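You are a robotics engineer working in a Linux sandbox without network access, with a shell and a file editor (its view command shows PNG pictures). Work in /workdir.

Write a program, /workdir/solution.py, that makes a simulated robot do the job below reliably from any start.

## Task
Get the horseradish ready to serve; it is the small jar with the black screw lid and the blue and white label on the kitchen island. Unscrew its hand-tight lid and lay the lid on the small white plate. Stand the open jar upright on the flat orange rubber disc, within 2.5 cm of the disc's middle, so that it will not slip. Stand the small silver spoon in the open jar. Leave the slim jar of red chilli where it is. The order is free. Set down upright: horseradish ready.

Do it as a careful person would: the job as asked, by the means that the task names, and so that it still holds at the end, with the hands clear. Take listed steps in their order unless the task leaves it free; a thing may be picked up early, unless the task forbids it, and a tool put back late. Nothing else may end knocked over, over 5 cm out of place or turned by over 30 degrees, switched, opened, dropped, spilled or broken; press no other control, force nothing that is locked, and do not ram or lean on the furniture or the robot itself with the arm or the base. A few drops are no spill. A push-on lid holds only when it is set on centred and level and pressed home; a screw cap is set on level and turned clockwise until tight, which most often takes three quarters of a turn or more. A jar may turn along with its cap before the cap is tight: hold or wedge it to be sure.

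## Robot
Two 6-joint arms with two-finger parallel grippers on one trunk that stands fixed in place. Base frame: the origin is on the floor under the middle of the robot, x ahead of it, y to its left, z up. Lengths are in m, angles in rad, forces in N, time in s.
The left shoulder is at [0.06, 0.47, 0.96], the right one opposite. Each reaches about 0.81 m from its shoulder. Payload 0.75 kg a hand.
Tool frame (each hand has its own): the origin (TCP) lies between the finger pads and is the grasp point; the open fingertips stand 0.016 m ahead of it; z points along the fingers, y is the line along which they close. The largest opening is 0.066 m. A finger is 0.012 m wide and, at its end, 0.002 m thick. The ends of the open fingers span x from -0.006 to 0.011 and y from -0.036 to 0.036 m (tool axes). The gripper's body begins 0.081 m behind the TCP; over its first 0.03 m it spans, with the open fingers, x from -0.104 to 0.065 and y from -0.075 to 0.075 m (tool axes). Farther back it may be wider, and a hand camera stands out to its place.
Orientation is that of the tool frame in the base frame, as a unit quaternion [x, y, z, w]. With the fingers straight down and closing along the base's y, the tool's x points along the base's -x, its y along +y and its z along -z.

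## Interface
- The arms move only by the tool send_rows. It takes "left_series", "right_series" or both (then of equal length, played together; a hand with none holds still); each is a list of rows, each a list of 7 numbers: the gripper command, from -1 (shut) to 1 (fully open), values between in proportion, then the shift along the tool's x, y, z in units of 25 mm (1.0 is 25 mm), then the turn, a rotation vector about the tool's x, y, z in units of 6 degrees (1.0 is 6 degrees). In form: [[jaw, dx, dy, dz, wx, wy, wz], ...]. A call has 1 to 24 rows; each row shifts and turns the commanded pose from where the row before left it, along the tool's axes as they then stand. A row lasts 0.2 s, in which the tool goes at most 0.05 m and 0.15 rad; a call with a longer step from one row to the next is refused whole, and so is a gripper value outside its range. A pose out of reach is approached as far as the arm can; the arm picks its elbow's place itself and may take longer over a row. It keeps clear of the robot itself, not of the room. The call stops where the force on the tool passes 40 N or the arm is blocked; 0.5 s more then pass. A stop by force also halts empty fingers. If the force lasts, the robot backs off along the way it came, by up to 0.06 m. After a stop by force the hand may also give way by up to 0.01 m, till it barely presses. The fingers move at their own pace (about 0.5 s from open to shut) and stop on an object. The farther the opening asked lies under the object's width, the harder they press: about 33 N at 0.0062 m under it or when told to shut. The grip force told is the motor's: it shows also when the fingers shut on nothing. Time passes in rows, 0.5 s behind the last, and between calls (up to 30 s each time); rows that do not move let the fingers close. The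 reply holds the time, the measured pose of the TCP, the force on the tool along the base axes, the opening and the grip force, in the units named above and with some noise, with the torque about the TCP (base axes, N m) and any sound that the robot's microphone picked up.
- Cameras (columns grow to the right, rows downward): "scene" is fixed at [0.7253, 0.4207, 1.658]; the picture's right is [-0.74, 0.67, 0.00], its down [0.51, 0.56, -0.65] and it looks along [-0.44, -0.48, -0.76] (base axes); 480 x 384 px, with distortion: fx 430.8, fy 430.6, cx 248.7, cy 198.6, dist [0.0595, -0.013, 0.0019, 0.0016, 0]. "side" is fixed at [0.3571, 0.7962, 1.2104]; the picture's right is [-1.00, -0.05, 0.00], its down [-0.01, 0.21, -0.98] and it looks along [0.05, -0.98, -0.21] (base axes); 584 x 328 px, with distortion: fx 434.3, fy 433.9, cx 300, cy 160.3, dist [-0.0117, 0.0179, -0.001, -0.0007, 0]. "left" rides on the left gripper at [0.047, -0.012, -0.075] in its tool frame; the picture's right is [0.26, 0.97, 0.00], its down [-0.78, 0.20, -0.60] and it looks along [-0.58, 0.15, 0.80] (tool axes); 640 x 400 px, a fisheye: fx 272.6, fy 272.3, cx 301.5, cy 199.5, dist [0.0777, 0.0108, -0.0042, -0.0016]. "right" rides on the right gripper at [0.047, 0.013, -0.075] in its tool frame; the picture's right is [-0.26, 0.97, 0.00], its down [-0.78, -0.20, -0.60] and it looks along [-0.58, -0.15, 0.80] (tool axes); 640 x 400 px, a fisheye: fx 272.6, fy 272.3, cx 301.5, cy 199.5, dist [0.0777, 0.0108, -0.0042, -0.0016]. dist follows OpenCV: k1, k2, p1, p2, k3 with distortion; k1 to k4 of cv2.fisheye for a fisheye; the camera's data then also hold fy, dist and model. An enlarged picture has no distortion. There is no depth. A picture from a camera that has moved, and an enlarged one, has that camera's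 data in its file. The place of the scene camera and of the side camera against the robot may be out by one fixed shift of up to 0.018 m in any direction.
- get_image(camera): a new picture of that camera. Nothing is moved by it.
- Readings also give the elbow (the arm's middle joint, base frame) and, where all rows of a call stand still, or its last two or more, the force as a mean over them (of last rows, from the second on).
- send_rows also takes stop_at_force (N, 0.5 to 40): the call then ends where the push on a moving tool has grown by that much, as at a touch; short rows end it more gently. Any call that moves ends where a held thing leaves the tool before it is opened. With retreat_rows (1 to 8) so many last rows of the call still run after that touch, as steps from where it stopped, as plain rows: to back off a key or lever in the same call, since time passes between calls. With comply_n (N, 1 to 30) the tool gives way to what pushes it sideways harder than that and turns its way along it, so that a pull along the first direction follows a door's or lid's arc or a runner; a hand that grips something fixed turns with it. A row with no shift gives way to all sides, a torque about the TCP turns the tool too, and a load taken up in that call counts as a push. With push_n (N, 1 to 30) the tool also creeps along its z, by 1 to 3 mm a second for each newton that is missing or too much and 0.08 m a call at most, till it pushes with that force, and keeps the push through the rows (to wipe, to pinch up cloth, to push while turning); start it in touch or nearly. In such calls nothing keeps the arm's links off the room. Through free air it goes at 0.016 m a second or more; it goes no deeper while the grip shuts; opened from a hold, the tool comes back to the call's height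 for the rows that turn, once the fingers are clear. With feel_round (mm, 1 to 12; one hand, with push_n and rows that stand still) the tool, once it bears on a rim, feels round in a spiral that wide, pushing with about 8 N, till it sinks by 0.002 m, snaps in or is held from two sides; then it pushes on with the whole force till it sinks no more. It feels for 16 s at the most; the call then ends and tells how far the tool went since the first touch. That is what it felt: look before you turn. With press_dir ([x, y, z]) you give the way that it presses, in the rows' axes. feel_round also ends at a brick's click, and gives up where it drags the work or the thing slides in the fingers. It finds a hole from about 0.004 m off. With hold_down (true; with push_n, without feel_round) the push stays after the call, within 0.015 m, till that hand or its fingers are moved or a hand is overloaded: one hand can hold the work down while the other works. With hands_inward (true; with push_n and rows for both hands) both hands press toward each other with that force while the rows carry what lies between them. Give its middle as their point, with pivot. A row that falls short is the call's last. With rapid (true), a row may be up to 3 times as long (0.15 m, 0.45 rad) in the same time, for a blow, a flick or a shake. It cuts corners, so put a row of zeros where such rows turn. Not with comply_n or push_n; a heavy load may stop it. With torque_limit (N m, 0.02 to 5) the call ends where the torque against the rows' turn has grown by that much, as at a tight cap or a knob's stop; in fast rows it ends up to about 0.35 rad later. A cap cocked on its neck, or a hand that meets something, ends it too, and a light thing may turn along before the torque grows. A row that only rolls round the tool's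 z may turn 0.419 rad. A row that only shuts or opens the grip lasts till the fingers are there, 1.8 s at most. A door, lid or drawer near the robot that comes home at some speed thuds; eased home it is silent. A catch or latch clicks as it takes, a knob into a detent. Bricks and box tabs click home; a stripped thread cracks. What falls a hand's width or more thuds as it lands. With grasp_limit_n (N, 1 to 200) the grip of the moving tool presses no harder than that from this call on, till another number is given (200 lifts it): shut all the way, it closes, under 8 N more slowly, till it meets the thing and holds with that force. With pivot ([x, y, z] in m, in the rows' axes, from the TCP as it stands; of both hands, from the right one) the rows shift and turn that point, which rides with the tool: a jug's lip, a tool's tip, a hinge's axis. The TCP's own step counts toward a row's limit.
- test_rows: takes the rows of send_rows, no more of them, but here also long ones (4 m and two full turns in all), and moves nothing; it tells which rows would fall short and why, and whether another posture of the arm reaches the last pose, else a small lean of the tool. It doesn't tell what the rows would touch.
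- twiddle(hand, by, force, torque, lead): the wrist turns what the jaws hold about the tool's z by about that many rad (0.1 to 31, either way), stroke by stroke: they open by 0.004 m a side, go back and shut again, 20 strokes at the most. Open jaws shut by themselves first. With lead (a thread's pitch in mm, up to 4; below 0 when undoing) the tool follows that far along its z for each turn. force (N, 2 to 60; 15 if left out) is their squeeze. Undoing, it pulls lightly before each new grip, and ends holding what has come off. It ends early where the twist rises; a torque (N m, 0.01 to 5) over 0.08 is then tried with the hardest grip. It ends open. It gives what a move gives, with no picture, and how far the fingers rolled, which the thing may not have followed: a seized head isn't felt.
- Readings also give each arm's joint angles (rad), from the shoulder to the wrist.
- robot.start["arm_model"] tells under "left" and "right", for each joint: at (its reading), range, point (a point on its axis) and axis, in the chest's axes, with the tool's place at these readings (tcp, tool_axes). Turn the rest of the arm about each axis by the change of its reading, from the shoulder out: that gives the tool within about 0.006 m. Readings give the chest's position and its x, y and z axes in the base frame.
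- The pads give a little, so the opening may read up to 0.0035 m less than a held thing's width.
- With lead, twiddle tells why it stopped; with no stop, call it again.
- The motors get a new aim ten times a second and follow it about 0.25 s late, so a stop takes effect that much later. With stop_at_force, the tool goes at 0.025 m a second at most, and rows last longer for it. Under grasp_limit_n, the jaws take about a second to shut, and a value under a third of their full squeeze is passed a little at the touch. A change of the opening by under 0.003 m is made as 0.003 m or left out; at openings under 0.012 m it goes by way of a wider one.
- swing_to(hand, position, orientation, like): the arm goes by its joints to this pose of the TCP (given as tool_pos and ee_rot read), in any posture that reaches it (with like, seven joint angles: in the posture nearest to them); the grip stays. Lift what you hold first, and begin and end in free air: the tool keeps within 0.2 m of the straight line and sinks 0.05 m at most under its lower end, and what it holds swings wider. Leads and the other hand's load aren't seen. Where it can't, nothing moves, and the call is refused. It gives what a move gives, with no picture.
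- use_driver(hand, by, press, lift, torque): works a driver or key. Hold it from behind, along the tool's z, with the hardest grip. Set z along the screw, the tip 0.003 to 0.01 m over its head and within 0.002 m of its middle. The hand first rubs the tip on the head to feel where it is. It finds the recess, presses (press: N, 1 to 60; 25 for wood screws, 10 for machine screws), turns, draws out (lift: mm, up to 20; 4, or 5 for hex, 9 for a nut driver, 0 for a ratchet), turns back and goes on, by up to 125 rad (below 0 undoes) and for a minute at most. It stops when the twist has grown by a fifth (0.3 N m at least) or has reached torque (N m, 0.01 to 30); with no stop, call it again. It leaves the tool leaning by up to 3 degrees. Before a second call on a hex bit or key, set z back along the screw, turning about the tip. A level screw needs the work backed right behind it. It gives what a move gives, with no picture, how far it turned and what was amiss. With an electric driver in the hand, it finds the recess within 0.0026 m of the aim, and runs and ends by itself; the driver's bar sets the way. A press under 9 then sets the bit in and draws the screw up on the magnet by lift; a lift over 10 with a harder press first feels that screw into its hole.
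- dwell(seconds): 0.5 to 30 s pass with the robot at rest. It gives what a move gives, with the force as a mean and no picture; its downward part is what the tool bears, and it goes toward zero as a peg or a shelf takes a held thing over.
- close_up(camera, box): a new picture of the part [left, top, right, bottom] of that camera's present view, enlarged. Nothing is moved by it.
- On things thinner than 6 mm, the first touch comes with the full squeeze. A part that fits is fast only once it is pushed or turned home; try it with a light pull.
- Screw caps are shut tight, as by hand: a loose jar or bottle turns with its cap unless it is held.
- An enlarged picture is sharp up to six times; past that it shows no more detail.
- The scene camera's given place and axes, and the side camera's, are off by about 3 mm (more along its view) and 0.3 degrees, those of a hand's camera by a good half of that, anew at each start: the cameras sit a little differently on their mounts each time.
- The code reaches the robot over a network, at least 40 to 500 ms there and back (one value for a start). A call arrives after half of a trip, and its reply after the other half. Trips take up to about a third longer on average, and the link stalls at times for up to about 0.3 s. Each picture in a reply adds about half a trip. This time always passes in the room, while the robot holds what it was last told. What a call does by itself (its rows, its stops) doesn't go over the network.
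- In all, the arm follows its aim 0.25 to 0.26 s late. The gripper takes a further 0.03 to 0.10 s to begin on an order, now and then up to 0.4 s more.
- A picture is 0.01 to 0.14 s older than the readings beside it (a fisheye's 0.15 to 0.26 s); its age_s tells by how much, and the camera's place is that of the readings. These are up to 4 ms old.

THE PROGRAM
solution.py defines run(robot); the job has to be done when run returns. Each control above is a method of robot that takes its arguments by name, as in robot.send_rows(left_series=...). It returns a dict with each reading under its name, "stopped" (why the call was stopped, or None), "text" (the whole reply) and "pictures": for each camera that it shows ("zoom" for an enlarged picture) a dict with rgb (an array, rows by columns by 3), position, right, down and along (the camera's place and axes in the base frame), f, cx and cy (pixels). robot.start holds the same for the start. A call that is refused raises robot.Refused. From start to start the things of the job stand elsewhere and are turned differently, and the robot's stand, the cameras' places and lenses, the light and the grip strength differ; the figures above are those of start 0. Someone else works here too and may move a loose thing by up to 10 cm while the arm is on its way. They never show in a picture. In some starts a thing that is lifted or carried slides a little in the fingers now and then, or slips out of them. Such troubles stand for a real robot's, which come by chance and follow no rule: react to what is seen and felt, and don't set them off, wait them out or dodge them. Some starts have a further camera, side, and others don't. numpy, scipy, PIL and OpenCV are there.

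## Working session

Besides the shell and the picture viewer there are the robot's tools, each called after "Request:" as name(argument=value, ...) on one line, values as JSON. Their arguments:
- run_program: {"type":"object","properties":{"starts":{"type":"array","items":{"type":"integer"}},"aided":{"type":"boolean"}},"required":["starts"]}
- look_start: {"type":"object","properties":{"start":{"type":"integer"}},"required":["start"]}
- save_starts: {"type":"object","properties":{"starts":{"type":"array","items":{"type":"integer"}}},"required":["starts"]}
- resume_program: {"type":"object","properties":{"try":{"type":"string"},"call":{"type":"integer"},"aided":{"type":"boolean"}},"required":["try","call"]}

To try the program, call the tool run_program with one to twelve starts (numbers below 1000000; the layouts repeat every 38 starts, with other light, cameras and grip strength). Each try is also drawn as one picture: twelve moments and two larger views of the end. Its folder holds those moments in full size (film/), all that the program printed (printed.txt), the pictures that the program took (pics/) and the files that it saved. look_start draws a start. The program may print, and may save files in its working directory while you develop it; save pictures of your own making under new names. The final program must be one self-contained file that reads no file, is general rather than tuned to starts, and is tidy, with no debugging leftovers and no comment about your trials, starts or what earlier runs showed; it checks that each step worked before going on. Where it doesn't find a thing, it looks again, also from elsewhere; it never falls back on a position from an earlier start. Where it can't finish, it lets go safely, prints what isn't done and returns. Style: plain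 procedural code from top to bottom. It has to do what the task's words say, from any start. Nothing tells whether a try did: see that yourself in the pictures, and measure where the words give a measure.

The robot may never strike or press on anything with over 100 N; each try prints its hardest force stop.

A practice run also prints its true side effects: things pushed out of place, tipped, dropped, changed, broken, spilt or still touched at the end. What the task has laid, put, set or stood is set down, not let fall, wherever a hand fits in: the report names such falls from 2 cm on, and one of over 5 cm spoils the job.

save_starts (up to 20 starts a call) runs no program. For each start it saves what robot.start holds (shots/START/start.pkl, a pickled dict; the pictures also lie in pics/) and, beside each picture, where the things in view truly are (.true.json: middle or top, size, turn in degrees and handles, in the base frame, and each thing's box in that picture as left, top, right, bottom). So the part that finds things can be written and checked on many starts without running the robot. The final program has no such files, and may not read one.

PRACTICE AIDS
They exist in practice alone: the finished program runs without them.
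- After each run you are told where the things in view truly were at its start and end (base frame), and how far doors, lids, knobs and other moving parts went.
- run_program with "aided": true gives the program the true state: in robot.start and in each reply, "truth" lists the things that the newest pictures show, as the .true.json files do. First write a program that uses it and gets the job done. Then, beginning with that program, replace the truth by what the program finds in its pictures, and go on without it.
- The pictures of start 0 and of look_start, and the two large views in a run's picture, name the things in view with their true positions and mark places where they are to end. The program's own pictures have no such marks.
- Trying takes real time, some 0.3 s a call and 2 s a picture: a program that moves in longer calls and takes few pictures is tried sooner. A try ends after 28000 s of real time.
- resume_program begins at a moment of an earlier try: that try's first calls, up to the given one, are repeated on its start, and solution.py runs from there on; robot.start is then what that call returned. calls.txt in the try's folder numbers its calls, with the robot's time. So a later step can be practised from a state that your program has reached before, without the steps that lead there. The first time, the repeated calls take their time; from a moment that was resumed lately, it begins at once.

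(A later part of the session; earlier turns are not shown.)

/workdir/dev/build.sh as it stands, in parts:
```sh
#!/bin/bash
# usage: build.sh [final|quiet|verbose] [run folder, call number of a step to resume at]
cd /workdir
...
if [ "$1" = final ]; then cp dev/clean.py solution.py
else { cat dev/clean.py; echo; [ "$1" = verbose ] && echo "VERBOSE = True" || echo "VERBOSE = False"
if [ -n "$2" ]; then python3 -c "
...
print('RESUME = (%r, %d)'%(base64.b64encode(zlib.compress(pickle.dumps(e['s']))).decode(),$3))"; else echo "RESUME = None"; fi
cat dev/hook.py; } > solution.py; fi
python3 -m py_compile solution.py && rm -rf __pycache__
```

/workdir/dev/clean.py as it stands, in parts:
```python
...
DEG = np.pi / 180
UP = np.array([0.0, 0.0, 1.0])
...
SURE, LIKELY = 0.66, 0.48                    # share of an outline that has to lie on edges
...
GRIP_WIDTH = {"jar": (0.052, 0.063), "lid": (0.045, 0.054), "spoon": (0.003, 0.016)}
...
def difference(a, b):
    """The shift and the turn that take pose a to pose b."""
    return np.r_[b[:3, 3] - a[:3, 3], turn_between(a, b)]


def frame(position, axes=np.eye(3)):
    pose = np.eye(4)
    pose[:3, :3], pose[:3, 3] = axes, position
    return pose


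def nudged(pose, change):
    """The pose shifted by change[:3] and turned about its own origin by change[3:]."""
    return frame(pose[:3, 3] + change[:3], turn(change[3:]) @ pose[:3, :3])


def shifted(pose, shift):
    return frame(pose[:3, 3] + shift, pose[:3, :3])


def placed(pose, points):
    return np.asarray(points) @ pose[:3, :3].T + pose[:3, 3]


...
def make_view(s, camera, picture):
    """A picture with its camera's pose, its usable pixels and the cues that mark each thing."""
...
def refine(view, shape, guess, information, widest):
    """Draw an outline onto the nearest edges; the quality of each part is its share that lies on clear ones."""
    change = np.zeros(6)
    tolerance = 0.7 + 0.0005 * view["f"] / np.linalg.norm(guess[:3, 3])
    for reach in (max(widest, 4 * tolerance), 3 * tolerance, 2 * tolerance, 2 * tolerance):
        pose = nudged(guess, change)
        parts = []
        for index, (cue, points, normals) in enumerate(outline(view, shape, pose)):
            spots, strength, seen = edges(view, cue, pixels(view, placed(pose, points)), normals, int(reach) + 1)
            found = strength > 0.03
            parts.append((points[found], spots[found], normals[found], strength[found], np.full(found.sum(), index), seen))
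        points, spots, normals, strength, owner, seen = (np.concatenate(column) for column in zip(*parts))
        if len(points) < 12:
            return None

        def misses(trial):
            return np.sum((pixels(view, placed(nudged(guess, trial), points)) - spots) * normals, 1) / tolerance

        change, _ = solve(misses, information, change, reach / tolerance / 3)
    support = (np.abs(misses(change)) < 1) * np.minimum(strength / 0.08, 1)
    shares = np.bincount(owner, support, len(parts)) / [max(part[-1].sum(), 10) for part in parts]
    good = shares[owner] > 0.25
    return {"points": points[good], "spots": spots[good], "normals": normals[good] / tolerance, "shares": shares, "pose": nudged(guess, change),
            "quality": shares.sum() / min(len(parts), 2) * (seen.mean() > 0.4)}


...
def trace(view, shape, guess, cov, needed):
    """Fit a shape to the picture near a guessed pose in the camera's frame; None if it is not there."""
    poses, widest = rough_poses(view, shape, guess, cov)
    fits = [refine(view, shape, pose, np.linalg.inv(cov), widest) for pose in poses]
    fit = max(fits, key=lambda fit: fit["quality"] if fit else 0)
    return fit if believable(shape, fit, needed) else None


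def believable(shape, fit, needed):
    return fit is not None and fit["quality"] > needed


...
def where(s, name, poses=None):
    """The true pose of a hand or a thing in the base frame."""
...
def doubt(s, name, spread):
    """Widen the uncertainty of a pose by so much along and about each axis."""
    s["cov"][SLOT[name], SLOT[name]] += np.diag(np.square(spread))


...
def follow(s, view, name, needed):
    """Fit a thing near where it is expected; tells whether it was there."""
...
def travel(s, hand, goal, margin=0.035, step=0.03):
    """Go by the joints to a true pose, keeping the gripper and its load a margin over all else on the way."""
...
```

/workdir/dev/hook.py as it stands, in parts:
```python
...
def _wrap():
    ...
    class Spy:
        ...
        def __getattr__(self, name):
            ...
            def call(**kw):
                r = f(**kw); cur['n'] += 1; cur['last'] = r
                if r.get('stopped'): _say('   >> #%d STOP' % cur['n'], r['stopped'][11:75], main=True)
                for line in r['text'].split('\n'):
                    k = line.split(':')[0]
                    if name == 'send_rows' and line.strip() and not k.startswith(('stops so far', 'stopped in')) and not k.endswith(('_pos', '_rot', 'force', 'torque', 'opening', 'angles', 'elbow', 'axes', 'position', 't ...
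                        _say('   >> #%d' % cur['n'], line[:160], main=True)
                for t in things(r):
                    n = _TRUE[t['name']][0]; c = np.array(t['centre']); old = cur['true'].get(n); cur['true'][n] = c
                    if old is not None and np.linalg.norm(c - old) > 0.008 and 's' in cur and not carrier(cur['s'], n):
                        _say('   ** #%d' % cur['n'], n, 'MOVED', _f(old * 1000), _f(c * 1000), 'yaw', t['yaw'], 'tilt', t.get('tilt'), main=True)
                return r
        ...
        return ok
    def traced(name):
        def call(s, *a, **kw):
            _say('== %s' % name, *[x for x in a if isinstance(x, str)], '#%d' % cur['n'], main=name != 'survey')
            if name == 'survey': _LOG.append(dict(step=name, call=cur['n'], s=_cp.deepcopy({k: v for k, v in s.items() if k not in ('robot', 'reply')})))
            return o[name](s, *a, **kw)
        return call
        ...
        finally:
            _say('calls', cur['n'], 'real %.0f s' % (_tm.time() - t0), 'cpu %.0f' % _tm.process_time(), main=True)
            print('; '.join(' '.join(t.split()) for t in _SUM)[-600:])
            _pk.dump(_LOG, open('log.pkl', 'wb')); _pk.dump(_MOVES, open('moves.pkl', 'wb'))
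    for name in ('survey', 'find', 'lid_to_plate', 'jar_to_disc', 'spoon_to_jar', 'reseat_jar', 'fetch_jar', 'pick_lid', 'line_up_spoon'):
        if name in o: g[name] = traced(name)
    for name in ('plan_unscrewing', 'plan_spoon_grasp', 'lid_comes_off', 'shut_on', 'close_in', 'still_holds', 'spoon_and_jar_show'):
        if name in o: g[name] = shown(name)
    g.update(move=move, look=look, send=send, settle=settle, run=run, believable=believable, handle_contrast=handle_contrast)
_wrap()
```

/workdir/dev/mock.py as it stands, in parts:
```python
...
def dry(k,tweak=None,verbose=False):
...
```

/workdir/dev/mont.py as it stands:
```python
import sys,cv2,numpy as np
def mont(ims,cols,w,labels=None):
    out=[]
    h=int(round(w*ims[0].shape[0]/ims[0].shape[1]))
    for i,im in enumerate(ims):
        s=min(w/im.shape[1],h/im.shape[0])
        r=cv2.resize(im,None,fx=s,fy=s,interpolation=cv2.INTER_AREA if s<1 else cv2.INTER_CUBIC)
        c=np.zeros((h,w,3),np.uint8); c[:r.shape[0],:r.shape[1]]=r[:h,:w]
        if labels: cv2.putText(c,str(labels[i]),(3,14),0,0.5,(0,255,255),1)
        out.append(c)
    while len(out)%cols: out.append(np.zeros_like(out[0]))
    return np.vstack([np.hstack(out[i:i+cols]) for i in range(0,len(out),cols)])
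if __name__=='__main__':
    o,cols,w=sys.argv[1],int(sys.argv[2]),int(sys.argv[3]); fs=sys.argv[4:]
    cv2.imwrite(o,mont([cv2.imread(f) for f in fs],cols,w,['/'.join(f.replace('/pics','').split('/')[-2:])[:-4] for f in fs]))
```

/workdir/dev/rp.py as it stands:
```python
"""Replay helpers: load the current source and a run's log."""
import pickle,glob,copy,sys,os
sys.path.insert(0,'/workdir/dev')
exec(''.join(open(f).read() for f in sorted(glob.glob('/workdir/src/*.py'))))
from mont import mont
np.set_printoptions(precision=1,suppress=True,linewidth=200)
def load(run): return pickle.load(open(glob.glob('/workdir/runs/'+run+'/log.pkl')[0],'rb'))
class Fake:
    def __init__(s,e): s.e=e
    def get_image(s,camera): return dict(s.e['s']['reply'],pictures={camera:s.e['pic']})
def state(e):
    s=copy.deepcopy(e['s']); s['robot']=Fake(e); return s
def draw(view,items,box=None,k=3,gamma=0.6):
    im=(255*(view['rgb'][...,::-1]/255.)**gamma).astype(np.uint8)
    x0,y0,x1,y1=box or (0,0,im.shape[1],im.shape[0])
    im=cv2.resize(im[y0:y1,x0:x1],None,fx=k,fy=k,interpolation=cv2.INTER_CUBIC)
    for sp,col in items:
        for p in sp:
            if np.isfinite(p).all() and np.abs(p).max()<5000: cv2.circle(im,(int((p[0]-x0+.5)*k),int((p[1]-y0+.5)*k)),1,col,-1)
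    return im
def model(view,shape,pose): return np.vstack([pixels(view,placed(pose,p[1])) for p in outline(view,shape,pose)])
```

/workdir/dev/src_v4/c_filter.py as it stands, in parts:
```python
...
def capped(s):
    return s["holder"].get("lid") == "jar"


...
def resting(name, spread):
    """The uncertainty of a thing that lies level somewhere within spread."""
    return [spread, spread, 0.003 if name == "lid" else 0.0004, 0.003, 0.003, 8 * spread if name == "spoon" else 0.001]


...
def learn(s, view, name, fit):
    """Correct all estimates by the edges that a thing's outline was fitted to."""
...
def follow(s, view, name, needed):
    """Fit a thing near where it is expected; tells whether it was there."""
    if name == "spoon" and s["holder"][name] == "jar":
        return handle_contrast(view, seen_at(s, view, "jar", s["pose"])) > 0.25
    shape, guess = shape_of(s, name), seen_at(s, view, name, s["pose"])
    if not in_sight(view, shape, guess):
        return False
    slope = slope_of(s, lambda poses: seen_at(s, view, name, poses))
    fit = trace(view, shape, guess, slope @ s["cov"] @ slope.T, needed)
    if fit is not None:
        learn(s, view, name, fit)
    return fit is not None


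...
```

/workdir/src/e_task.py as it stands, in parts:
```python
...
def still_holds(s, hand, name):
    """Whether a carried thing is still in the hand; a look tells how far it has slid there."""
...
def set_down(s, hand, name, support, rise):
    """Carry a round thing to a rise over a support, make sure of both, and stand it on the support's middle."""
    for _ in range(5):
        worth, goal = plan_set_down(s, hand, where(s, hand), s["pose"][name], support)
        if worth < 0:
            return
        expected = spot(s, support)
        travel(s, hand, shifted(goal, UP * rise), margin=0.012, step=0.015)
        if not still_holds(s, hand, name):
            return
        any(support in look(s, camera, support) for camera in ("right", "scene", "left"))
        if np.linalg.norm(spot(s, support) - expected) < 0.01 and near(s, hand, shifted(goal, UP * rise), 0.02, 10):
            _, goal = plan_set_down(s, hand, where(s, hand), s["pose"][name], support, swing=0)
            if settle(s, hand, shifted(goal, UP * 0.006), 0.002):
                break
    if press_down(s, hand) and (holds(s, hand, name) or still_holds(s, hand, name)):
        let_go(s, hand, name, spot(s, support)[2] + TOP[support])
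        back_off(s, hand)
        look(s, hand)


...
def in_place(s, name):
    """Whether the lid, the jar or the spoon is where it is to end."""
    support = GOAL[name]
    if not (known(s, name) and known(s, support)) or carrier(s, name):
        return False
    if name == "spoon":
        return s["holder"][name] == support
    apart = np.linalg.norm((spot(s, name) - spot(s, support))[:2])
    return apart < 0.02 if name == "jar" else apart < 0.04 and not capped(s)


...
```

```bash
cd /workdir/dev && cat > s7.py <<'EOF'
"""Held jar/lid: can a look recover from a slide, given a doubt?"""
from rp import *
import re
rng=np.random.default_rng(int(sys.argv[1])); R={}
for f in sorted(glob.glob('/workdir/runs/01[12]_*/log.pkl'))[int(sys.argv[1])::2][:9]:
    T=open(f.replace('pkl','txt')).read().split('\n'); idx=[int(re.match(r'L(\d+)',T[i-1]).group(1)) for i,l in enumerate(T) if 'still_holds -> True' in l]
    L=pickle.load(open(f,'rb'))
    for i in idx:
        e=L[i]; h=e['camera']; n=[n for n in('jar','lid') if e['s']['holder'].get(n)==h]
        if not n: continue
        n=n[0]; ref=e['after'][n]
        for sig in (0,.007):
            for slide in (0,.008,.018):
                s=state(e); down=where(s,h)[:3,:3].T@UP
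                s['pose'][n]=nudged(s['pose'][n],np.r_[slide*down*(1 if n=='jar' else .4),0,rng.choice([-1,1])*slide*400*DEG,0])
                doubt(s,n,[sig,0,sig,0,sig*600*DEG,0])
                view=make_view(s,h,e['pic']); ok=follow(s,view,n,SURE) or follow(s,view,n,LIKELY)
                d=difference(ref,s['pose'][n]); R.setdefault((n,sig,slide),[]).append((np.linalg.norm(d[:3])*1000,abs(d[4])/DEG,ok))
for k,v in R.items(): v=np.array(v); print(k,len(v),'shift',np.percentile(v[:,0],[50,90,100]),'turn',np.percentile(v[:,1],[50,90,100]),'ok %d'%v[:,2].sum())
EOF
export OMP_NUM_THREADS=1; (python3 s7.py 0 > /tmp/m0 & python3 s7.py 1 > /tmp/m1; wait); cat /tmp/m0 /tmp/m1 | sort
```

```text
('jar', 0, 0) 9 shift [0.1 0.4 0.4] turn [0.  0.4 0.4] ok 9
('jar', 0, 0) 9 shift [0.1 0.4 0.8] turn [0.  0.3 0.4] ok 9
('jar', 0, 0.008) 9 shift [0.4 2.4 2.5] turn [0.3 2.3 2.6] ok 9
('jar', 0, 0.008) 9 shift [0.5 2.8 3.1] turn [0.3 2.4 3.1] ok 9
('jar', 0, 0.018) 9 shift [14.5 18.9 19.6] turn [14.  19.2 20.6] ok 8
('jar', 0, 0.018) 9 shift [18.1 18.9 19. ] turn [ 7.   9.9 13.5] ok 2
('jar', 0.007, 0) 9 shift [0.3 1.  1.9] turn [0.1 1.1 3.5] ok 9
('jar', 0.007, 0) 9 shift [0.3 3.4 6.2] turn [0.3 1.2 1.9] ok 9
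('jar', 0.007, 0.008) 9 shift [0.2 1.5 3.6] turn [0.3 1.1 2.8] ok 9
('jar', 0.007, 0.008) 9 shift [0.3 2.  2.8] turn [0.3 2.  5.2] ok 9
('jar', 0.007, 0.018) 9 shift [ 5.2 10.4 15.2] turn [4.2 6.  6.2] ok 9
('jar', 0.007, 0.018) 9 shift [ 5.5 16.2 31.3] turn [5.1 6.9 7. ] ok 9
('lid', 0, 0) 18 shift [0. 0. 0.] turn [0. 0. 0.] ok 18
('lid', 0, 0) 18 shift [0. 0. 0.] turn [0. 0. 0.] ok 18
('lid', 0, 0.008) 18 shift [0.5 1.3 5. ] turn [0.4 1.2 4.2] ok 18
('lid', 0, 0.008) 18 shift [0.7 1.2 1.7] turn [0.2 1.2 3.6] ok 18
('lid', 0, 0.018) 18 shift [1.6 7.2 7.6] turn [ 1.9  7.2 12. ] ok 15
('lid', 0, 0.018) 18 shift [2.1 3.7 5.3] turn [2.  3.1 4.2] ok 18
('lid', 0.007, 0) 18 shift [0.4 2.  7.4] turn [0.2 1.9 4.8] ok 16
('lid', 0.007, 0) 18 shift [0.4 5.3 9.8] turn [0.3 3.2 5.3] ok 18
('lid', 0.007, 0.008) 18 shift [0.6 2.8 5.7] turn [0.6 2.9 4.2] ok 18
('lid', 0.007, 0.008) 18 shift [0.7 2.4 7.6] turn [0.4 1.2 5.3] ok 18
('lid', 0.007, 0.018) 18 shift [ 1.   1.9 10.5] turn [1.1 1.9 7.4] ok 18
('lid', 0.007, 0.018) 18 shift [1.  7.1 7.7] turn [1.  7.2 8.6] ok 15
```

```bash
cd /workdir && python3 - <<'EOF'
p='src/b_vision.py'; t=open(p).read()
t=t.replace('''    return {"points": points[good], "spots": spots[good], "normals": normals[good] / tolerance, "shares": shares, "pose": nudged(guess, change),
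''','''    return {"points": points[good], "spots": spots[good], "normals": normals[good] / tolerance,
''').replace('''    return fit if believable(shape, fit, needed) else None


def believable(shape, fit, needed):
    return fit is not None and fit["quality"] > needed
''','''    return fit if fit and fit["quality"] > needed else None
''')
open(p,'w').write(t)
open('dev/patch.sed','w').write('''s/"normals": normals\\[good\\] \\/ tolerance,$/& "shares": shares, "pose": nudged(guess, change),/
s/return fit if fit and fit\\["quality"\\] > needed else None/return fit if believable(shape, fit, needed) else None\\n\\n\\ndef believable(shape, fit, needed):\\n    return fit is not None and fit["quality"] > needed/
''')
p='dev/build.sh'; t=open(p).read()
t=t.replace('else { cat dev/clean.py; echo; [ "$1" = verbose ] && echo "VERBOSE = True" || echo "VERBOSE = False"','else { sed -f dev/patch.sed dev/clean.py; echo; [ "$1" = inject ] && echo "INJECT = True" || echo "INJECT = False"').replace('verbose]','inject]')
open(p,'w').write(t)
p='dev/rp.py'; t=open(p).read()
t=t.replace("exec(''.join(open(f).read() for f in sorted(glob.glob('/workdir/src/*.py'))))","exec(os.popen('cat /workdir/src/*.py | sed -f /workdir/dev/patch.sed').read())")
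open(p,'w').write(t)
p='dev/hook.py'; t=open(p).read()
t=t.replace('''                r = f(**kw); cur['n'] += 1; cur['last'] = r
''','''                drop = name == 'send_rows' and cur.pop('drop', None)
                if drop:
                    key = list(kw)[0]; rows = kw[key][:max(2, min(15, int(len(kw[key]) * cur['rng'].uniform(.15, .85))))]
                    kw = {key: rows + [[-1, 0, 0, 0, 0, 0, 0]] + [[1, 0, 0, 0, 0, 0, 0]] * 4 + [[-1, 0, 0, 0, 0, 0, 0]] * 4}
                r = f(**kw); cur['n'] += 1; cur['last'] = r
                if drop: r['stopped'] = '           DROP ' + drop
''')
t=t.replace('''    def traced(name):''','''    def travel(s, hand, *a, **kw):
        for n in GRIP_WIDTH:
            if INJECT and s['holder'].get(n) == hand and n not in cur.setdefault('dropped', []):
                cur['dropped'].append(n); cur['drop'] = n
                cur.setdefault('rng', np.random.default_rng(int(s['robot'].start['pictures']['scene']['rgb'].sum())))
        return o['travel'](s, hand, *a, **kw)
    def traced(name):''').replace("g.update(move=move,","g.update(travel=travel, move=move,")
open(p,'w').write(t)
EOF
dev/build.sh inject; grep -c believable solution.py dev/clean.py; grep -n '"shares"' solution.py | cut -c1-60; cd dev; OMP_NUM_THREADS=1 python3 -c "
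from mock import *
print(dry(24))"
```

```text
solution.py:5
dev/clean.py:0
333:    return {"points": points[good], "spots": spots[good]
L J S
```

Request:
run_program(starts=[62,77,78,79,82,85], aided=true)

```text
start 62: the program ran to its end; ended at 449 s after 195 calls; force stops 0; side effects: none; picture: runs/013_start62/film.png
truly, at the start (base frame, m): horseradish jar middle [0.47, -0.1, 0.943], turned -180.0 degrees; rubber jar ring middle [0.493, 0.059, 0.901], turned 4.0 degrees; coffee spoon middle [0.52, 0.19, 0.903], turned -90.0 degrees; mustard jar top [0.47, -0.1, 0.904], turned -180.0 degrees; lid middle [0.47, -0.1, 0.983], turned 180.0 degrees; small plate middle [0.54, -0.24, 0.911], turned -180.0 degrees
truly, at the end (base frame, m): horseradish jar middle [0.488, 0.078, 0.946], turned -166.0 degrees; rubber jar ring middle [0.492, 0.059, 0.901], turned 4.0 degrees; coffee spoon middle [0.55, 0.157, 0.902], turned 20.0 degrees; mustard jar top [0.488, 0.078, 0.907], turned -166.0 degrees; lid middle [0.521, -0.203, 0.916], turned 129.0 degrees; small plate middle [0.54, -0.24, 0.911], turned 180.0 degrees; herb jar middle [0.75, 0.1, 0.942], turned -180.0 degrees
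truly, parts that move: right stool seat slides from 0 (shut) to 140 (open) mm: 135 at the start, 135 to 135 on the way, 135 at the end
Not done: the lid is not on the plate.
Not done: the spoon is not in the jar.
#64 STOP DROP lid; still_holds -> False; == find right lid #77; == lid_to_plate #78; == pick_lid #78; close_in -> False; == lid_to_plate #86; == pick_lid #86; close_in -> False; == lid_to_plate #94; == pick_lid #94; close_in -> False; == lid_to_plate #102; == pick_lid #102; close_in -> False; == jar_to_disc #110; == fetch_jar #110; >> #121 STOP DROP jar; == spoon_to_jar #155; == line_up_spoon left #172; >> #175 STOP DROP spoon; still_holds -> False; spoon_and_jar_show -> False; == spoon_to_jar #183; == spoon_to_jar #186; == spoon_to_jar #189; == spoon_to_jar #192; calls 195 real 1581 s cpu 147

start 77: the program ran to its end; ended at 490 s after 210 calls; force stops 0; side effects: none; picture: runs/013_start77/film.png
truly, at the start (base frame, m): horseradish jar middle [0.47, -0.15, 0.943], turned 180.0 degrees; rubber jar ring middle [0.577, -0.054, 0.901], turned -75.0 degrees; coffee spoon middle [0.52, 0.14, 0.903], turned -90.0 degrees; mustard jar top [0.47, -0.15, 0.904], turned 180.0 degrees; lid middle [0.47, -0.15, 0.983], turned 180.0 degrees; small plate middle [0.54, -0.29, 0.911], turned 180.0 degrees
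truly, at the end (base frame, m): horseradish jar middle [0.568, -0.054, 0.946], turned -174.0 degrees; rubber jar ring middle [0.576, -0.057, 0.901], turned -75.0 degrees; coffee spoon middle [0.566, -0.05, 0.967], turned -62.0 degrees; mustard jar top [0.568, -0.054, 0.907], turned -174.0 degrees; small plate middle [0.537, -0.291, 0.911], turned 171.0 degrees; lid middle [0.538, -0.288, 0.911], turned -40.0 degrees; herb jar middle [0.75, 0.05, 0.942], turned 180.0 degrees
truly, parts that move: right stool seat slides from 0 (shut) to 140 (open) mm: 135 at the start, 135 to 135 on the way, 135 at the end
ck_lid #72; ** #83 plate MOVED [539.0 -290.0 911.0] [539.0 -288.0 919.0] yaw -180.0 tilt 10; ** #89 plate MOVED [539.0 -289.0 922.0] [536.0 -291.0 911.0] yaw 171.0 tilt 0; == jar_to_disc #107; == fetch_jar #107; >> #119 STOP DROP jar; >> #140 right hand out of reach, approached as far as the arm can: row 1 (row 1: the arm can't take that pose from this posture; short by 0.0 m and 0.052 rad); == spoon_to_jar #148; == line_up_spoon left #163; >> #166 STOP DROP spoon; still_holds -> False; spoon_and_jar_show -> False; == spoon_to_jar #174; == line_up_spoon left #189; calls 210 real 1815 s cpu 124

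start 78: the program ran to its end; ended at 377 s after 174 calls; force stops 0; side effects: none; picture: runs/013_start78/film.png
truly, at the start (base frame, m): horseradish jar middle [0.42, -0.1, 0.943], turned 180.0 degrees; rubber jar ring middle [0.534, -0.039, 0.901], turned -111.0 degrees; coffee spoon middle [0.47, 0.19, 0.903], turned -90.0 degrees; mustard jar top [0.42, -0.1, 0.904], turned 180.0 degrees; lid middle [0.42, -0.1, 0.983], turned 180.0 degrees; small plate middle [0.49, -0.24, 0.911], turned 180.0 degrees
truly, at the end (base frame, m): horseradish jar middle [0.535, -0.037, 0.946], turned -166.0 degrees; rubber jar ring middle [0.535, -0.039, 0.901], turned -111.0 degrees; coffee spoon middle [0.538, -0.042, 0.967], turned 116.0 degrees; mustard jar top [0.535, -0.037, 0.907], turned -166.0 degrees; lid middle [0.479, -0.211, 0.911], turned 120.0 degrees; small plate middle [0.49, -0.24, 0.911], turned 180.0 degrees; herb jar middle [0.7, 0.1, 0.942], turned 180.0 degrees
truly, parts that move: right stool seat slides from 0 (shut) to 140 (open) mm: 135 at the start, 135 to 135 on the way, 135 at the end
== lid_to_plate #5; == reseat_jar #32; >> #71 STOP DROP lid; still_holds -> False; == find right lid #84; == jar_to_disc #85; == fetch_jar #85; >> #96 STOP DROP jar; == spoon_to_jar #111; == line_up_spoon left #124; >> #127 STOP DROP spoon; still_holds -> False; spoon_and_jar_show -> False; == spoon_to_jar #135; == line_up_spoon left #150; calls 174 real 1459 s cpu 102

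start 79: the program ran to its end; ended at 455 s after 185 calls; force stops 0; side effects: jar ring was pushed out of place; picture: runs/013_start79/film.png
truly, at the start (base frame, m): horseradish jar middle [0.42, -0.1, 0.943], turned -180.0 degrees; rubber jar ring middle [0.563, -0.052, 0.901], turned 132.0 degrees; coffee spoon middle [0.47, 0.19, 0.903], turned -90.0 degrees; mustard jar top [0.42, -0.1, 0.904], turned -180.0 degrees; lid middle [0.42, -0.1, 0.983], turned 180.0 degrees; small plate middle [0.49, -0.24, 0.911], turned -180.0 degrees
truly, at the end (base frame, m): horseradish jar middle [0.618, -0.014, 0.946], turned -159.0 degrees; rubber jar ring middle [0.622, -0.011, 0.901], turned 135.0 degrees; coffee spoon middle [0.615, -0.01, 0.967], turned -81.0 degrees; mustard jar top [0.618, -0.014, 0.907], turned -159.0 degrees; small plate middle [0.49, -0.24, 0.911], turned -180.0 degrees; lid middle [0.494, -0.227, 0.911], turned -59.0 degrees; herb jar middle [0.7, 0.1, 0.942], turned -180.0 degrees; right stool seat middle [0.659, 0.258, 0.747], slid to 0.135 (shut 0.0, open 0.14)
truly, parts that move: right stool seat slides from 0 (shut) to 140 (open) mm: 135 at the start, 135 to 135 on the way, 135 at the end
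== lid_to_plate #5; >> #53 STOP DROP lid; still_holds -> False; == find right lid #66; == jar_to_disc #67; == fetch_jar #67; >> #76 STOP DROP jar; ** #79 disc MOVED [563.0 -52.0 901.0] [614.0 -17.0 901.0] yaw 136.0 tilt 0; == spoon_to_jar #102; ** #105 spoon MOVED [470.0 190.0 903.0] [409.0 258.0 903.0] yaw -90.0 tilt 0; close_in -> False; == find left spoon #114; == spoon_to_jar #119; == line_up_spoon left #131; >> #134 STOP DROP spoon; still_holds -> False; spoon_and_jar_show -> False; == spoon_to_jar #142; == line_up_spoon left #159; calls 185 real 1591 s cpu 133

start 82: the program ran to its end; ended at 543 s after 237 calls; force stops 0; side effects: none; picture: runs/013_start82/film.png
truly, at the start (base frame, m): horseradish jar middle [0.47, -0.1, 0.943], turned 180.0 degrees; rubber jar ring middle [0.484, 0.046, 0.901], turned 6.0 degrees; coffee spoon middle [0.52, 0.19, 0.903], turned -90.0 degrees; mustard jar top [0.47, -0.1, 0.904], turned 180.0 degrees; lid middle [0.47, -0.1, 0.983], turned 180.0 degrees
truly, at the end (base frame, m): horseradish jar middle [0.483, 0.048, 0.946], turned -179.0 degrees; rubber jar ring middle [0.484, 0.046, 0.901], turned 6.0 degrees; coffee spoon middle [0.484, 0.043, 0.967], turned 101.0 degrees; mustard jar top [0.483, 0.048, 0.907], turned -179.0 degrees; lid middle [0.494, -0.152, 0.922], turned 70.0 degrees; small plate middle [0.54, -0.24, 0.911], turned 180.0 degrees; herb jar middle [0.75, 0.1, 0.942], turned 180.0 degrees
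truly, parts that move: right stool seat slides from 0 (shut) to 140 (open) mm: 135 at the start, 135 to 135 on the way, 135 at the end
Not done: the lid is not on the plate.
alse; == find right lid #73; == lid_to_plate #83; == pick_lid #83; close_in -> False; == lid_to_plate #91; == pick_lid #91; close_in -> False; == find right lid #99; == lid_to_plate #107; == pick_lid #107; close_in -> False; == find right lid #115; == lid_to_plate #123; == pick_lid #123; close_in -> False; == find right lid #131; == jar_to_disc #139; == fetch_jar #139; >> #152 STOP DROP jar; == spoon_to_jar #171; == line_up_spoon left #189; >> #192 STOP DROP spoon; still_holds -> False; spoon_and_jar_show -> False; == spoon_to_jar #200; == line_up_spoon left #215; calls 237 real 1875 s cpu 174

start 85: the program ran to its end; ended at 655 s after 279 calls; force stops 2, the hardest at 40 N; side effects: jar ring was pushed out of place; picture: runs/013_start85/film.png
truly, at the start (base frame, m): horseradish jar middle [0.52, -0.1, 0.943], turned 180.0 degrees; rubber jar ring middle [0.63, 0.008, 0.901], turned 163.0 degrees; coffee spoon middle [0.57, 0.19, 0.903], turned -90.0 degrees; mustard jar top [0.52, -0.1, 0.904], turned 180.0 degrees; lid middle [0.52, -0.1, 0.983], turned 180.0 degrees; small plate middle [0.59, -0.24, 0.911], turned 180.0 degrees
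truly, at the end (base frame, m): horseradish jar middle [0.68, 0.063, 0.946], turned -131.0 degrees; rubber jar ring middle [0.679, 0.062, 0.901], turned 165.0 degrees; coffee spoon middle [0.679, 0.068, 0.967], turned -50.0 degrees; mustard jar top [0.68, 0.063, 0.907], turned -131.0 degrees; lid middle [0.586, -0.198, 0.916], turned -97.0 degrees; small plate middle [0.59, -0.24, 0.911], turned 180.0 degrees
truly, parts that move: right stool seat slides from 0 (shut) to 140 (open) mm: 135 at the start, 135 to 135 on the way, 135 at the end
Not done: the lid is not on the plate.
d_to_plate #130; == pick_lid #130; close_in -> False; == find right lid #142; == lid_to_plate #147; == pick_lid #147; close_in -> False; == find right lid #155; == jar_to_disc #160; == fetch_jar #160; >> #171 STOP DROP jar; ** #175 disc MOVED [630.0 8.0 901.0] [679.0 62.0 901.0] yaw 165.0 tilt 0; == find right lid #197; == spoon_to_jar #202; == line_up_spoon left #217; >> #220 STOP DROP spoon; >> #220 heard: thud; still_holds -> False; spoon_and_jar_show -> False; == spoon_to_jar #228; == line_up_spoon left #247; == line_up_spoon left #249; == find right lid #274; calls 279 real 2308 s cpu 179
```

```bash
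cd /workdir && for r in 62 77 78 79 82 85; do echo "-- $r"; grep -A3 "DROP jar" runs/013_start$r/log.txt | grep "^L" | sed -e 's/plate[+-][0-9]* //; s/disc[+-][0-9]* //; s/lid[+-][0-9]* //; s/chill[+-][0-9]* //; s/inn\[[^]]*\]//; s/chilli\[[^]]*\] t0//' | cut -c1-130; done; grep -B1 -A12 "== pick_lid #78" runs/013_start62/log.txt | grep "^L" | cut -c1-200; grep -A14 "== pick_lid #83" runs/013_start82/log.txt | grep "^L" | cut -c1-200;  grep "^L.*jar" runs/013_start85/log.txt | tail -12 | sed -e 's/plate[+-][0-9]* //; s/disc[+-][0-9]* //; s/lid[+-][0-9]* //; s/chill[+-][0-9]* //; s/inn\[[^]]*\]//; s/chilli\[[^]]*\] t0//' | cut -c1-130 | head -5; grep STOP runs/013_start85/log.txt
```

```text
-- 62
L47 #122 t294 l | ojar-53/13/9 |  ERR jar[7.3 -6.3 19.7] t0 lid[17.2 -0.2 -12.9] t11
-- 77
L39 #120 t278 r | ojar+54/0/46 |  ERR jar[0.9 0.4 21.9] t0
-- 78
L29 #97 t210 l | ojar+55/17/25 |  ERR jar[0.5 -3.1 8.1] t0
-- 79
L27 #77 t191 l | ojar-49/20/25 |  ERR jar[4.9 -1.2 17.8] t0 lid[10.0 -1.3 -8.1] t180
-- 82
L63 #153 t368 l | ojar+63/14/26 |  ERR jar[0.1 -8.6 8.0] t0
-- 85
L64 #172 t409 l | ojar+64/75/16 |  ERR jar[3.1 7.4 3.8] t0 lid[11.6 11.0 -7.6] t168 
L24 #80 t187 r MISSED {'lid'} | plate+90 ojar-44/30/0 lid- chill+64 | inn[-0.5 -1.7 1.4 -0.1 0.2 -0.1] ERR jar[6.4 -3.7 0.1] t0 lid[17.2 1.0 -11.1] t11 chilli[11.9 1.9 0.1] t0
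L26 #83 t193 s | plate+64 disc+88 ojar+50/19/38 lid-37 spoon+83/82 chill-25 |  ERR jar[5.0 -5.0 0.4] t0 lid[16.5 0.8 -11.3] t11 chilli[10.8 2.5 0.1] t0
L27 #85 t198 r | plate+93 ojar+50/20/30 lid+72 chill-46 | inn[0.9 0.8 -0.3 -0.2 0.1 0.3] ERR jar[5.1 -5.0 0.4] t0 lid[16.5 0.4 -11.5] t11 chilli[10.5 2.3 0.0] t0
L28 #86 t198 l | disc+98 spoon+81/82 | inn[0.3 -0.1 0.4 0.0 -0.0 -0.1] ERR jar[5.2 -5.2 0.4] t0 lid[16.6 0.3 -11.6] t11 chilli[10.5 2.0 0.1] t0
L28 #85 t194 r MISSED {'lid'} | disc-47 ojar+70/0/63 lid- spoon+91/85 | inn[0.5 1.1 -0.9 0.5 0.3 0.1] ERR jar[-2.5 -5.6 0.2] t0 lid[4.5 -8.1 -14.3] t43
L30 #88 t199 s | plate+87 disc-36 ojar+58/79/31 lid+49 spoon+93/67 chill-42 |  ERR jar[-2.4 -6.1 0.3] t0 lid[2.2 -8.4 -9.8] t43
L31 #90 t205 r | plate+87 disc+82 ojar+84/19/57 lid-19 chill+52 | inn[0.1 -0.0 -0.3 -0.2 -0.2 0.1] ERR jar[-2.4 -6.0 0.4] t0 lid[2.2 -8.4 -9.8] t43
L32 #91 t205 l | disc+96 spoon+85/69 chill+63 | inn[-0.3 -0.3 0.7 -0.2 -0.1 -0.0] ERR jar[-2.3 -6.1 0.4] t0 lid[2.4 -8.6 -9.8] t43
L33 #93 t215 r MISSED {'lid'} | disc-36 ojar+80/0/62 lid- spoon+84/89 | inn[0.3 0.2 -0.2 0.1 0.1 -0.2] ERR jar[-2.2 -6.2 0.4] t0 lid[2.4 -8.7 -9.8] t43
L95 #254 t599 l | |  ERR jar[2.5 6.5 0.4] t0 spoon[2.3 4.0 1.5] t99 lid[12.9 10.0 -7.6] t168
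L96 #255 t599 r | ojar+60/46/28 |  ERR jar[2.7 6.8 0.4] t0 spoon[2.5 4.2 0.4] t99 lid[13.2 10.3 -7.7] t168
L97 #256 t599 s | ojar+34/30/57 spoon+52/51 |  ERR jar[2.6 6.8 0.4] t0 spoon[1.5 4.6 1.5] t99 lid[13.2 10.3 -7.7] t168
L98 #262 t612 l |  |  ERR jar[2.6 6.8 0.4] t0 spoon[2.5 4.0 3.1] t100 lid[13.2 10.3 -7.7] t168
L99 #263 t612 r | ojar+53/48/38 spoon-4/74 |  ERR jar[2.7 6.9 0.4] t0 spoon[2.6 4.1 3.1] t100 lid[13.3 10.4 -7.7] t168
   >> #77 STOP row 1 (right hand): the force on the tool passed its limit at 40
   >> #78 STOP row 3 (right hand): the force on the tool passed its limit at 40
   >> #89 STOP DROP lid
   >> #171 STOP DROP jar
   >> #220 STOP DROP spoon
```

```bash
cd /workdir && python3 - <<'EOF'
p='src/c_filter.py'; t=open(p).read()
t=t.replace('''    fit = trace(view, shape, guess, slope @ s["cov"] @ slope.T, needed)
    if fit is not None:
        learn(s, view, name, fit)
    return fit is not None
''','''    may_have_slid = shape == "open jar" and s["holder"][name] == view["camera"] and needed == SURE
    for slide in (0.0, 0.007, 0.014, 0.021, 0.028) if may_have_slid else (0.0,):
        fit = trace(view, shape, guess @ frame(-UP * slide), slope @ s["cov"] @ slope.T, needed)
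        if fit is not None:
            s["pose"][name] = s["pose"][name] @ frame(-UP * slide)
            learn(s, view, name, fit)
            return True
    return False
''')
t=t.replace('''    return [spread, spread, 0.003 if name == "lid" else 0.0004, 0.003, 0.003, 8 * spread if name == "spoon" else 0.001]
''','''    height, tilt = (0.007, 0.12) if name == "lid" else (0.0004, 0.003)
    return [spread, spread, height, tilt, tilt, 8 * spread if name == "spoon" else 0.001]
''')
open(p,'w').write(t)
p='src/e_task.py'; t=open(p).read()
t=t.replace('''        travel(s, hand, shifted(goal, UP * rise), margin=0.012, step=0.015)
        if not still_holds(s, hand, name):
            return
''','''        ran = travel(s, hand, shifted(goal, UP * rise), margin=0.012, step=0.015)
        if not still_holds(s, hand, name) or (name == "jar" and not ran):
            return
''').replace("apart < 0.04 and not capped(s)","apart < 0.05 and not capped(s)")
open(p,'w').write(t)
EOF
cd dev; cat > s8.py <<'EOF'
from rp import *
for f in sorted(glob.glob('/workdir/runs/01[23]_*/log.pkl'))[int(sys.argv[1])::2]:
    out=[]; first=True
    for e in pickle.load(open(f,'rb')):
        if 'pic' not in e or e['s']['holder'].get('jar')!=e['camera'] or e['s']['holder'].get('lid')=='jar': continue
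        t=[t for t in e['truth'] if t['name']=='horseradish jar']
        if not t: continue
        s=state(e); view=make_view(s,e['camera'],e['pic']); z=lambda:round((placed(where(s,'jar'),[0,0,.043])-t[0]['centre'])[2]*1000)
        a=z(); ok=follow(s,view,'jar',SURE); out.append('%d>%d%s'%(a,z(),'' if ok else '?'))
    print(f.split('/')[-2],' '.join(out))
EOF
export OMP_NUM_THREADS=1; (python3 s8.py 0 > /tmp/m0 & python3 s8.py 1 > /tmp/m1; wait); cat /tmp/m0 /tmp/m1 | sort; grep -B7 -A8 "#77 STOP" ../runs/013_start85/log.txt | cut -c1-130; grep plan_unscr ../runs/013_start85/log.txt
```

```text
012_start42 4>3
012_start47 2>1
012_start52 0>0 0>1
012_start53 5>4
012_start54 1>1 2>1
012_start56 3>3
012_start58 4>3
012_start60 1>1
012_start62 3>3 4>4 2>2
012_start64 2>2
012_start68 2>2
012_start86 0>1 1>1
013_start62 20>4 20>2 15>15? 11>-11
013_start77 23>2 22>1 17>0 13>5
013_start78 17>1
013_start79 18>4 18>1 4>-2
013_start82 15>1 8>0 9>1
013_start85 13>4 3>2 2>2
      settle right True calls 1 err [-0.2 -0.0 -0.7] [-0.3 0.1 0.1]
      #72 right 1 at [523.4 -94.9 993.1] op 48.6 other [527.6 -93.1 931.8] op 57.3
      #73 right 16 at [528.2 -94.9 998.6] op 48.6 other [528.1 -92.6 931.9] op 57.6
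      #74 right 6 at [529.1 -94.2 1004.6] op 48.6 other [527.9 -92.8 931.9] op 57.3
      #75 right 7 at [521.6 -102.8 1012.0] op 48.6 other [519.6 -99.3 931.5] op 57.3
      #76 right 7 at [528.5 -93.1 1056.5] op 48.3 other [519.9 -99.0 931.1] op 57.6
   lid_comes_off -> False
   >> #77 STOP row 1 (right hand): the force on the tool passed its limit at 40
      #77 right 1 at [521.2 -94.5 1049.8] op 65.7 other [517.2 -100.5 932.2] op 57.3
   >> #78 STOP row 3 (right hand): the force on the tool passed its limit at 40
      #78 right 19 at [508.6 -100.5 988.4] op 65.7 other [512.6 -103.5 930.8] op 57.3
L22 #79 t170 l | jar+88/83/54 | inn[0.0 0.0 -0.0 0.0 0.1 -0.0] ERR jar[2.5 7.1 3.2] t1
L23 #80 t170 r | disc- jar-9/0/30 lid-26 | inn[0.0 0.0 0.0 0.0 0.0 0.0] ERR jar[0.5 5.1 3.2] t1
      #81 right 13 at [506.3 -105.0 999.7] op 65.7 other [515.0 -101.9 930.9] op 57.3
      #82 right 5 at [507.6 -104.0 998.3] op 65.7 other [515.0 -101.9 930.9] op 57.3
      #83 right 5 at [507.7 -104.0 995.2] op 65.7 other [515.0 -101.9 930.9] op 57.3
   plan_unscrewing -> 0.47 -80.0 [ 64. 106.] 50.0
```

```bash
cd /workdir/dev; python3 - <<'EOF'
from rp import *
np.set_printoptions(precision=3,suppress=True,linewidth=200)
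M=pickle.load(open('../runs/013_start85/moves.pkl','rb'))
for m in M:
    if 'goal' in m and 72<m['call']<79:
        print(m['call'],'before',m['before'],'goal',m['goal'],'after',m['after'],m['force'])
        if m['call'] in (75,76): print(m['aims'][[0,2,-1]])
    if 'state' in m and 72<m['call']<79: print('   aim',m['aim']['right'])
L=load('013_start85'); e=[e for e in L if e.get('call')==80 and 'camera' in e][0]; print(e['s']['reply']['right_joint angles'],e['s']['arm']['right']['crank'],e['s']['pose']['right joints'])
print([(t['name'],t['centre'],t.get('tilt')) for t in e['truth'] if t['name']=='lid'])
EOF
grep -n "lid_comes_off\|^L2[0-5]" ../runs/013_start85/log.txt | cut -c1-150; grep -h plan_unscr ../runs/01[0-3]*/log.txt | sort | uniq -c | sort -k4 | head -8
```

```text
   aim [ 0.545  0.892  0.502  0.445  1.606 -1.27 ]
73 before [ 0.642  0.519  1.206  0.215  0.901 -0.669] goal [ 0.545  0.906  0.509  0.448  1.604 -1.274] after [ 0.546  0.914  0.475  0.444  1.618 -1.26 ] [11.8, 7.1, 4.2]
   aim [ 0.546  0.932  0.364  0.442  1.678 -1.215]
74 before [ 0.546  0.914  0.475  0.444  1.618 -1.26 ] goal [ 0.546  0.947  0.371  0.445  1.676 -1.219] after [ 0.546  1.002  0.283  0.45   1.72  -1.197] [1.0, -1.0, -4.2]
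   aim [ 0.546  1.027  0.291  0.453  1.785 -1.147]
75 before [ 0.546  1.002  0.283  0.45   1.72  -1.197] goal [ 0.546  1.042  0.165  0.457  1.783 -1.151] after [ 0.533  1.006  0.253  0.48   1.789 -1.145] [-5.5, -5.1, 14.3]
[[ 0.546  1.007  0.291  0.443  1.721 -1.2  ]
 [ 0.546  1.013  0.291  0.448  1.779 -1.157]
 [ 0.546  1.027  0.291  0.453  1.785 -1.147]]
   aim [ 0.546  0.9    0.468  0.441  1.62  -1.256]
76 before [ 0.533  1.006  0.253  0.48   1.789 -1.145] goal [ 0.546  0.914  0.475  0.444  1.618 -1.26 ] after [ 0.539  0.883  0.36   0.479  1.648 -1.224] [16.0, 9.4, 32.9]
[[ 0.536  0.972  0.291  0.481  1.792 -1.135]
 [ 0.545  0.9    0.421  0.454  1.67  -1.219]
 [ 0.546  0.9    0.468  0.441  1.62  -1.256]]
   aim [ 0.542  0.926  0.259  0.483  1.737 -1.164]
   aim [ 0.541  1.053  0.218  0.51   1.858 -1.096]
78 before [ 0.542  0.94   0.266  0.486  1.736 -1.168] goal [ 0.642  0.519  1.206  0.215  0.901 -0.669] after [ 0.541  1.066  0.224  0.513  1.856 -1.1  ] [-9.6, -6.5, -6.5]
[0.541, 1.063, 0.0, 0.232, 0.511, 1.854, -1.101] 0.19561948264141593 [-0.062 -0.027  0.031  0.175 -0.042 -0.044]
[('lid', [0.513, -0.1, 0.989], 23)]
84:L20 #69 t150 l | jar+83/85/63 | inn[0.0 0.0 -0.0 0.0 0.0 0.0] ERR jar[2.7 6.8 2.6] t1
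85:L21 #70 t150 r | disc- jar+53/19/75 lid+81 | inn[-0.0 0.1 -0.2 -0.1 -0.1 -0.0] ERR jar[3.8 6.6 2.9] t1
93:   lid_comes_off -> False
98:L22 #79 t170 l | jar+88/83/54 | inn[0.0 0.0 -0.0 0.0 0.1 -0.0] ERR jar[2.5 7.1 3.2] t1
99:L23 #80 t170 r | disc- jar-9/0/30 lid-26 | inn[0.0 0.0 0.0 0.0 0.0 0.0] ERR jar[0.5 5.1 3.2] t1
108:   lid_comes_off -> True
109:L24 #88 t190 r | disc+78 ojar+86/0/35 lid+68 | inn[1.2 0.3 -3.9 0.3 -0.3 -0.0] ERR jar[2.9 7.2 4.2] t1 lid[1.9 6.5 -2.8] t1
      1    plan_unscrewing -> 0.44 -80.0 [ 64. 106.] 50.0
      1    plan_unscrewing -> 0.47 -80.0 [ 64. 106.] 50.0
      1    plan_unscrewing -> 0.66 -80.0 [ 64. 106.] 50.0
      1    plan_unscrewing -> 0.76 -70.0 [ 74. 130.] 65.0
      1    plan_unscrewing -> 0.77 -70.0 [ 74. 130.] 65.0
      1    plan_unscrewing -> 0.78 -80.0 [ 64. 106.] 50.0
      1    plan_unscrewing -> 0.83 -70.0 [ 74. 130.] 65.0
      1    plan_unscrewing -> 0.86 -70.0 [ 74. 130.] 65.0
```

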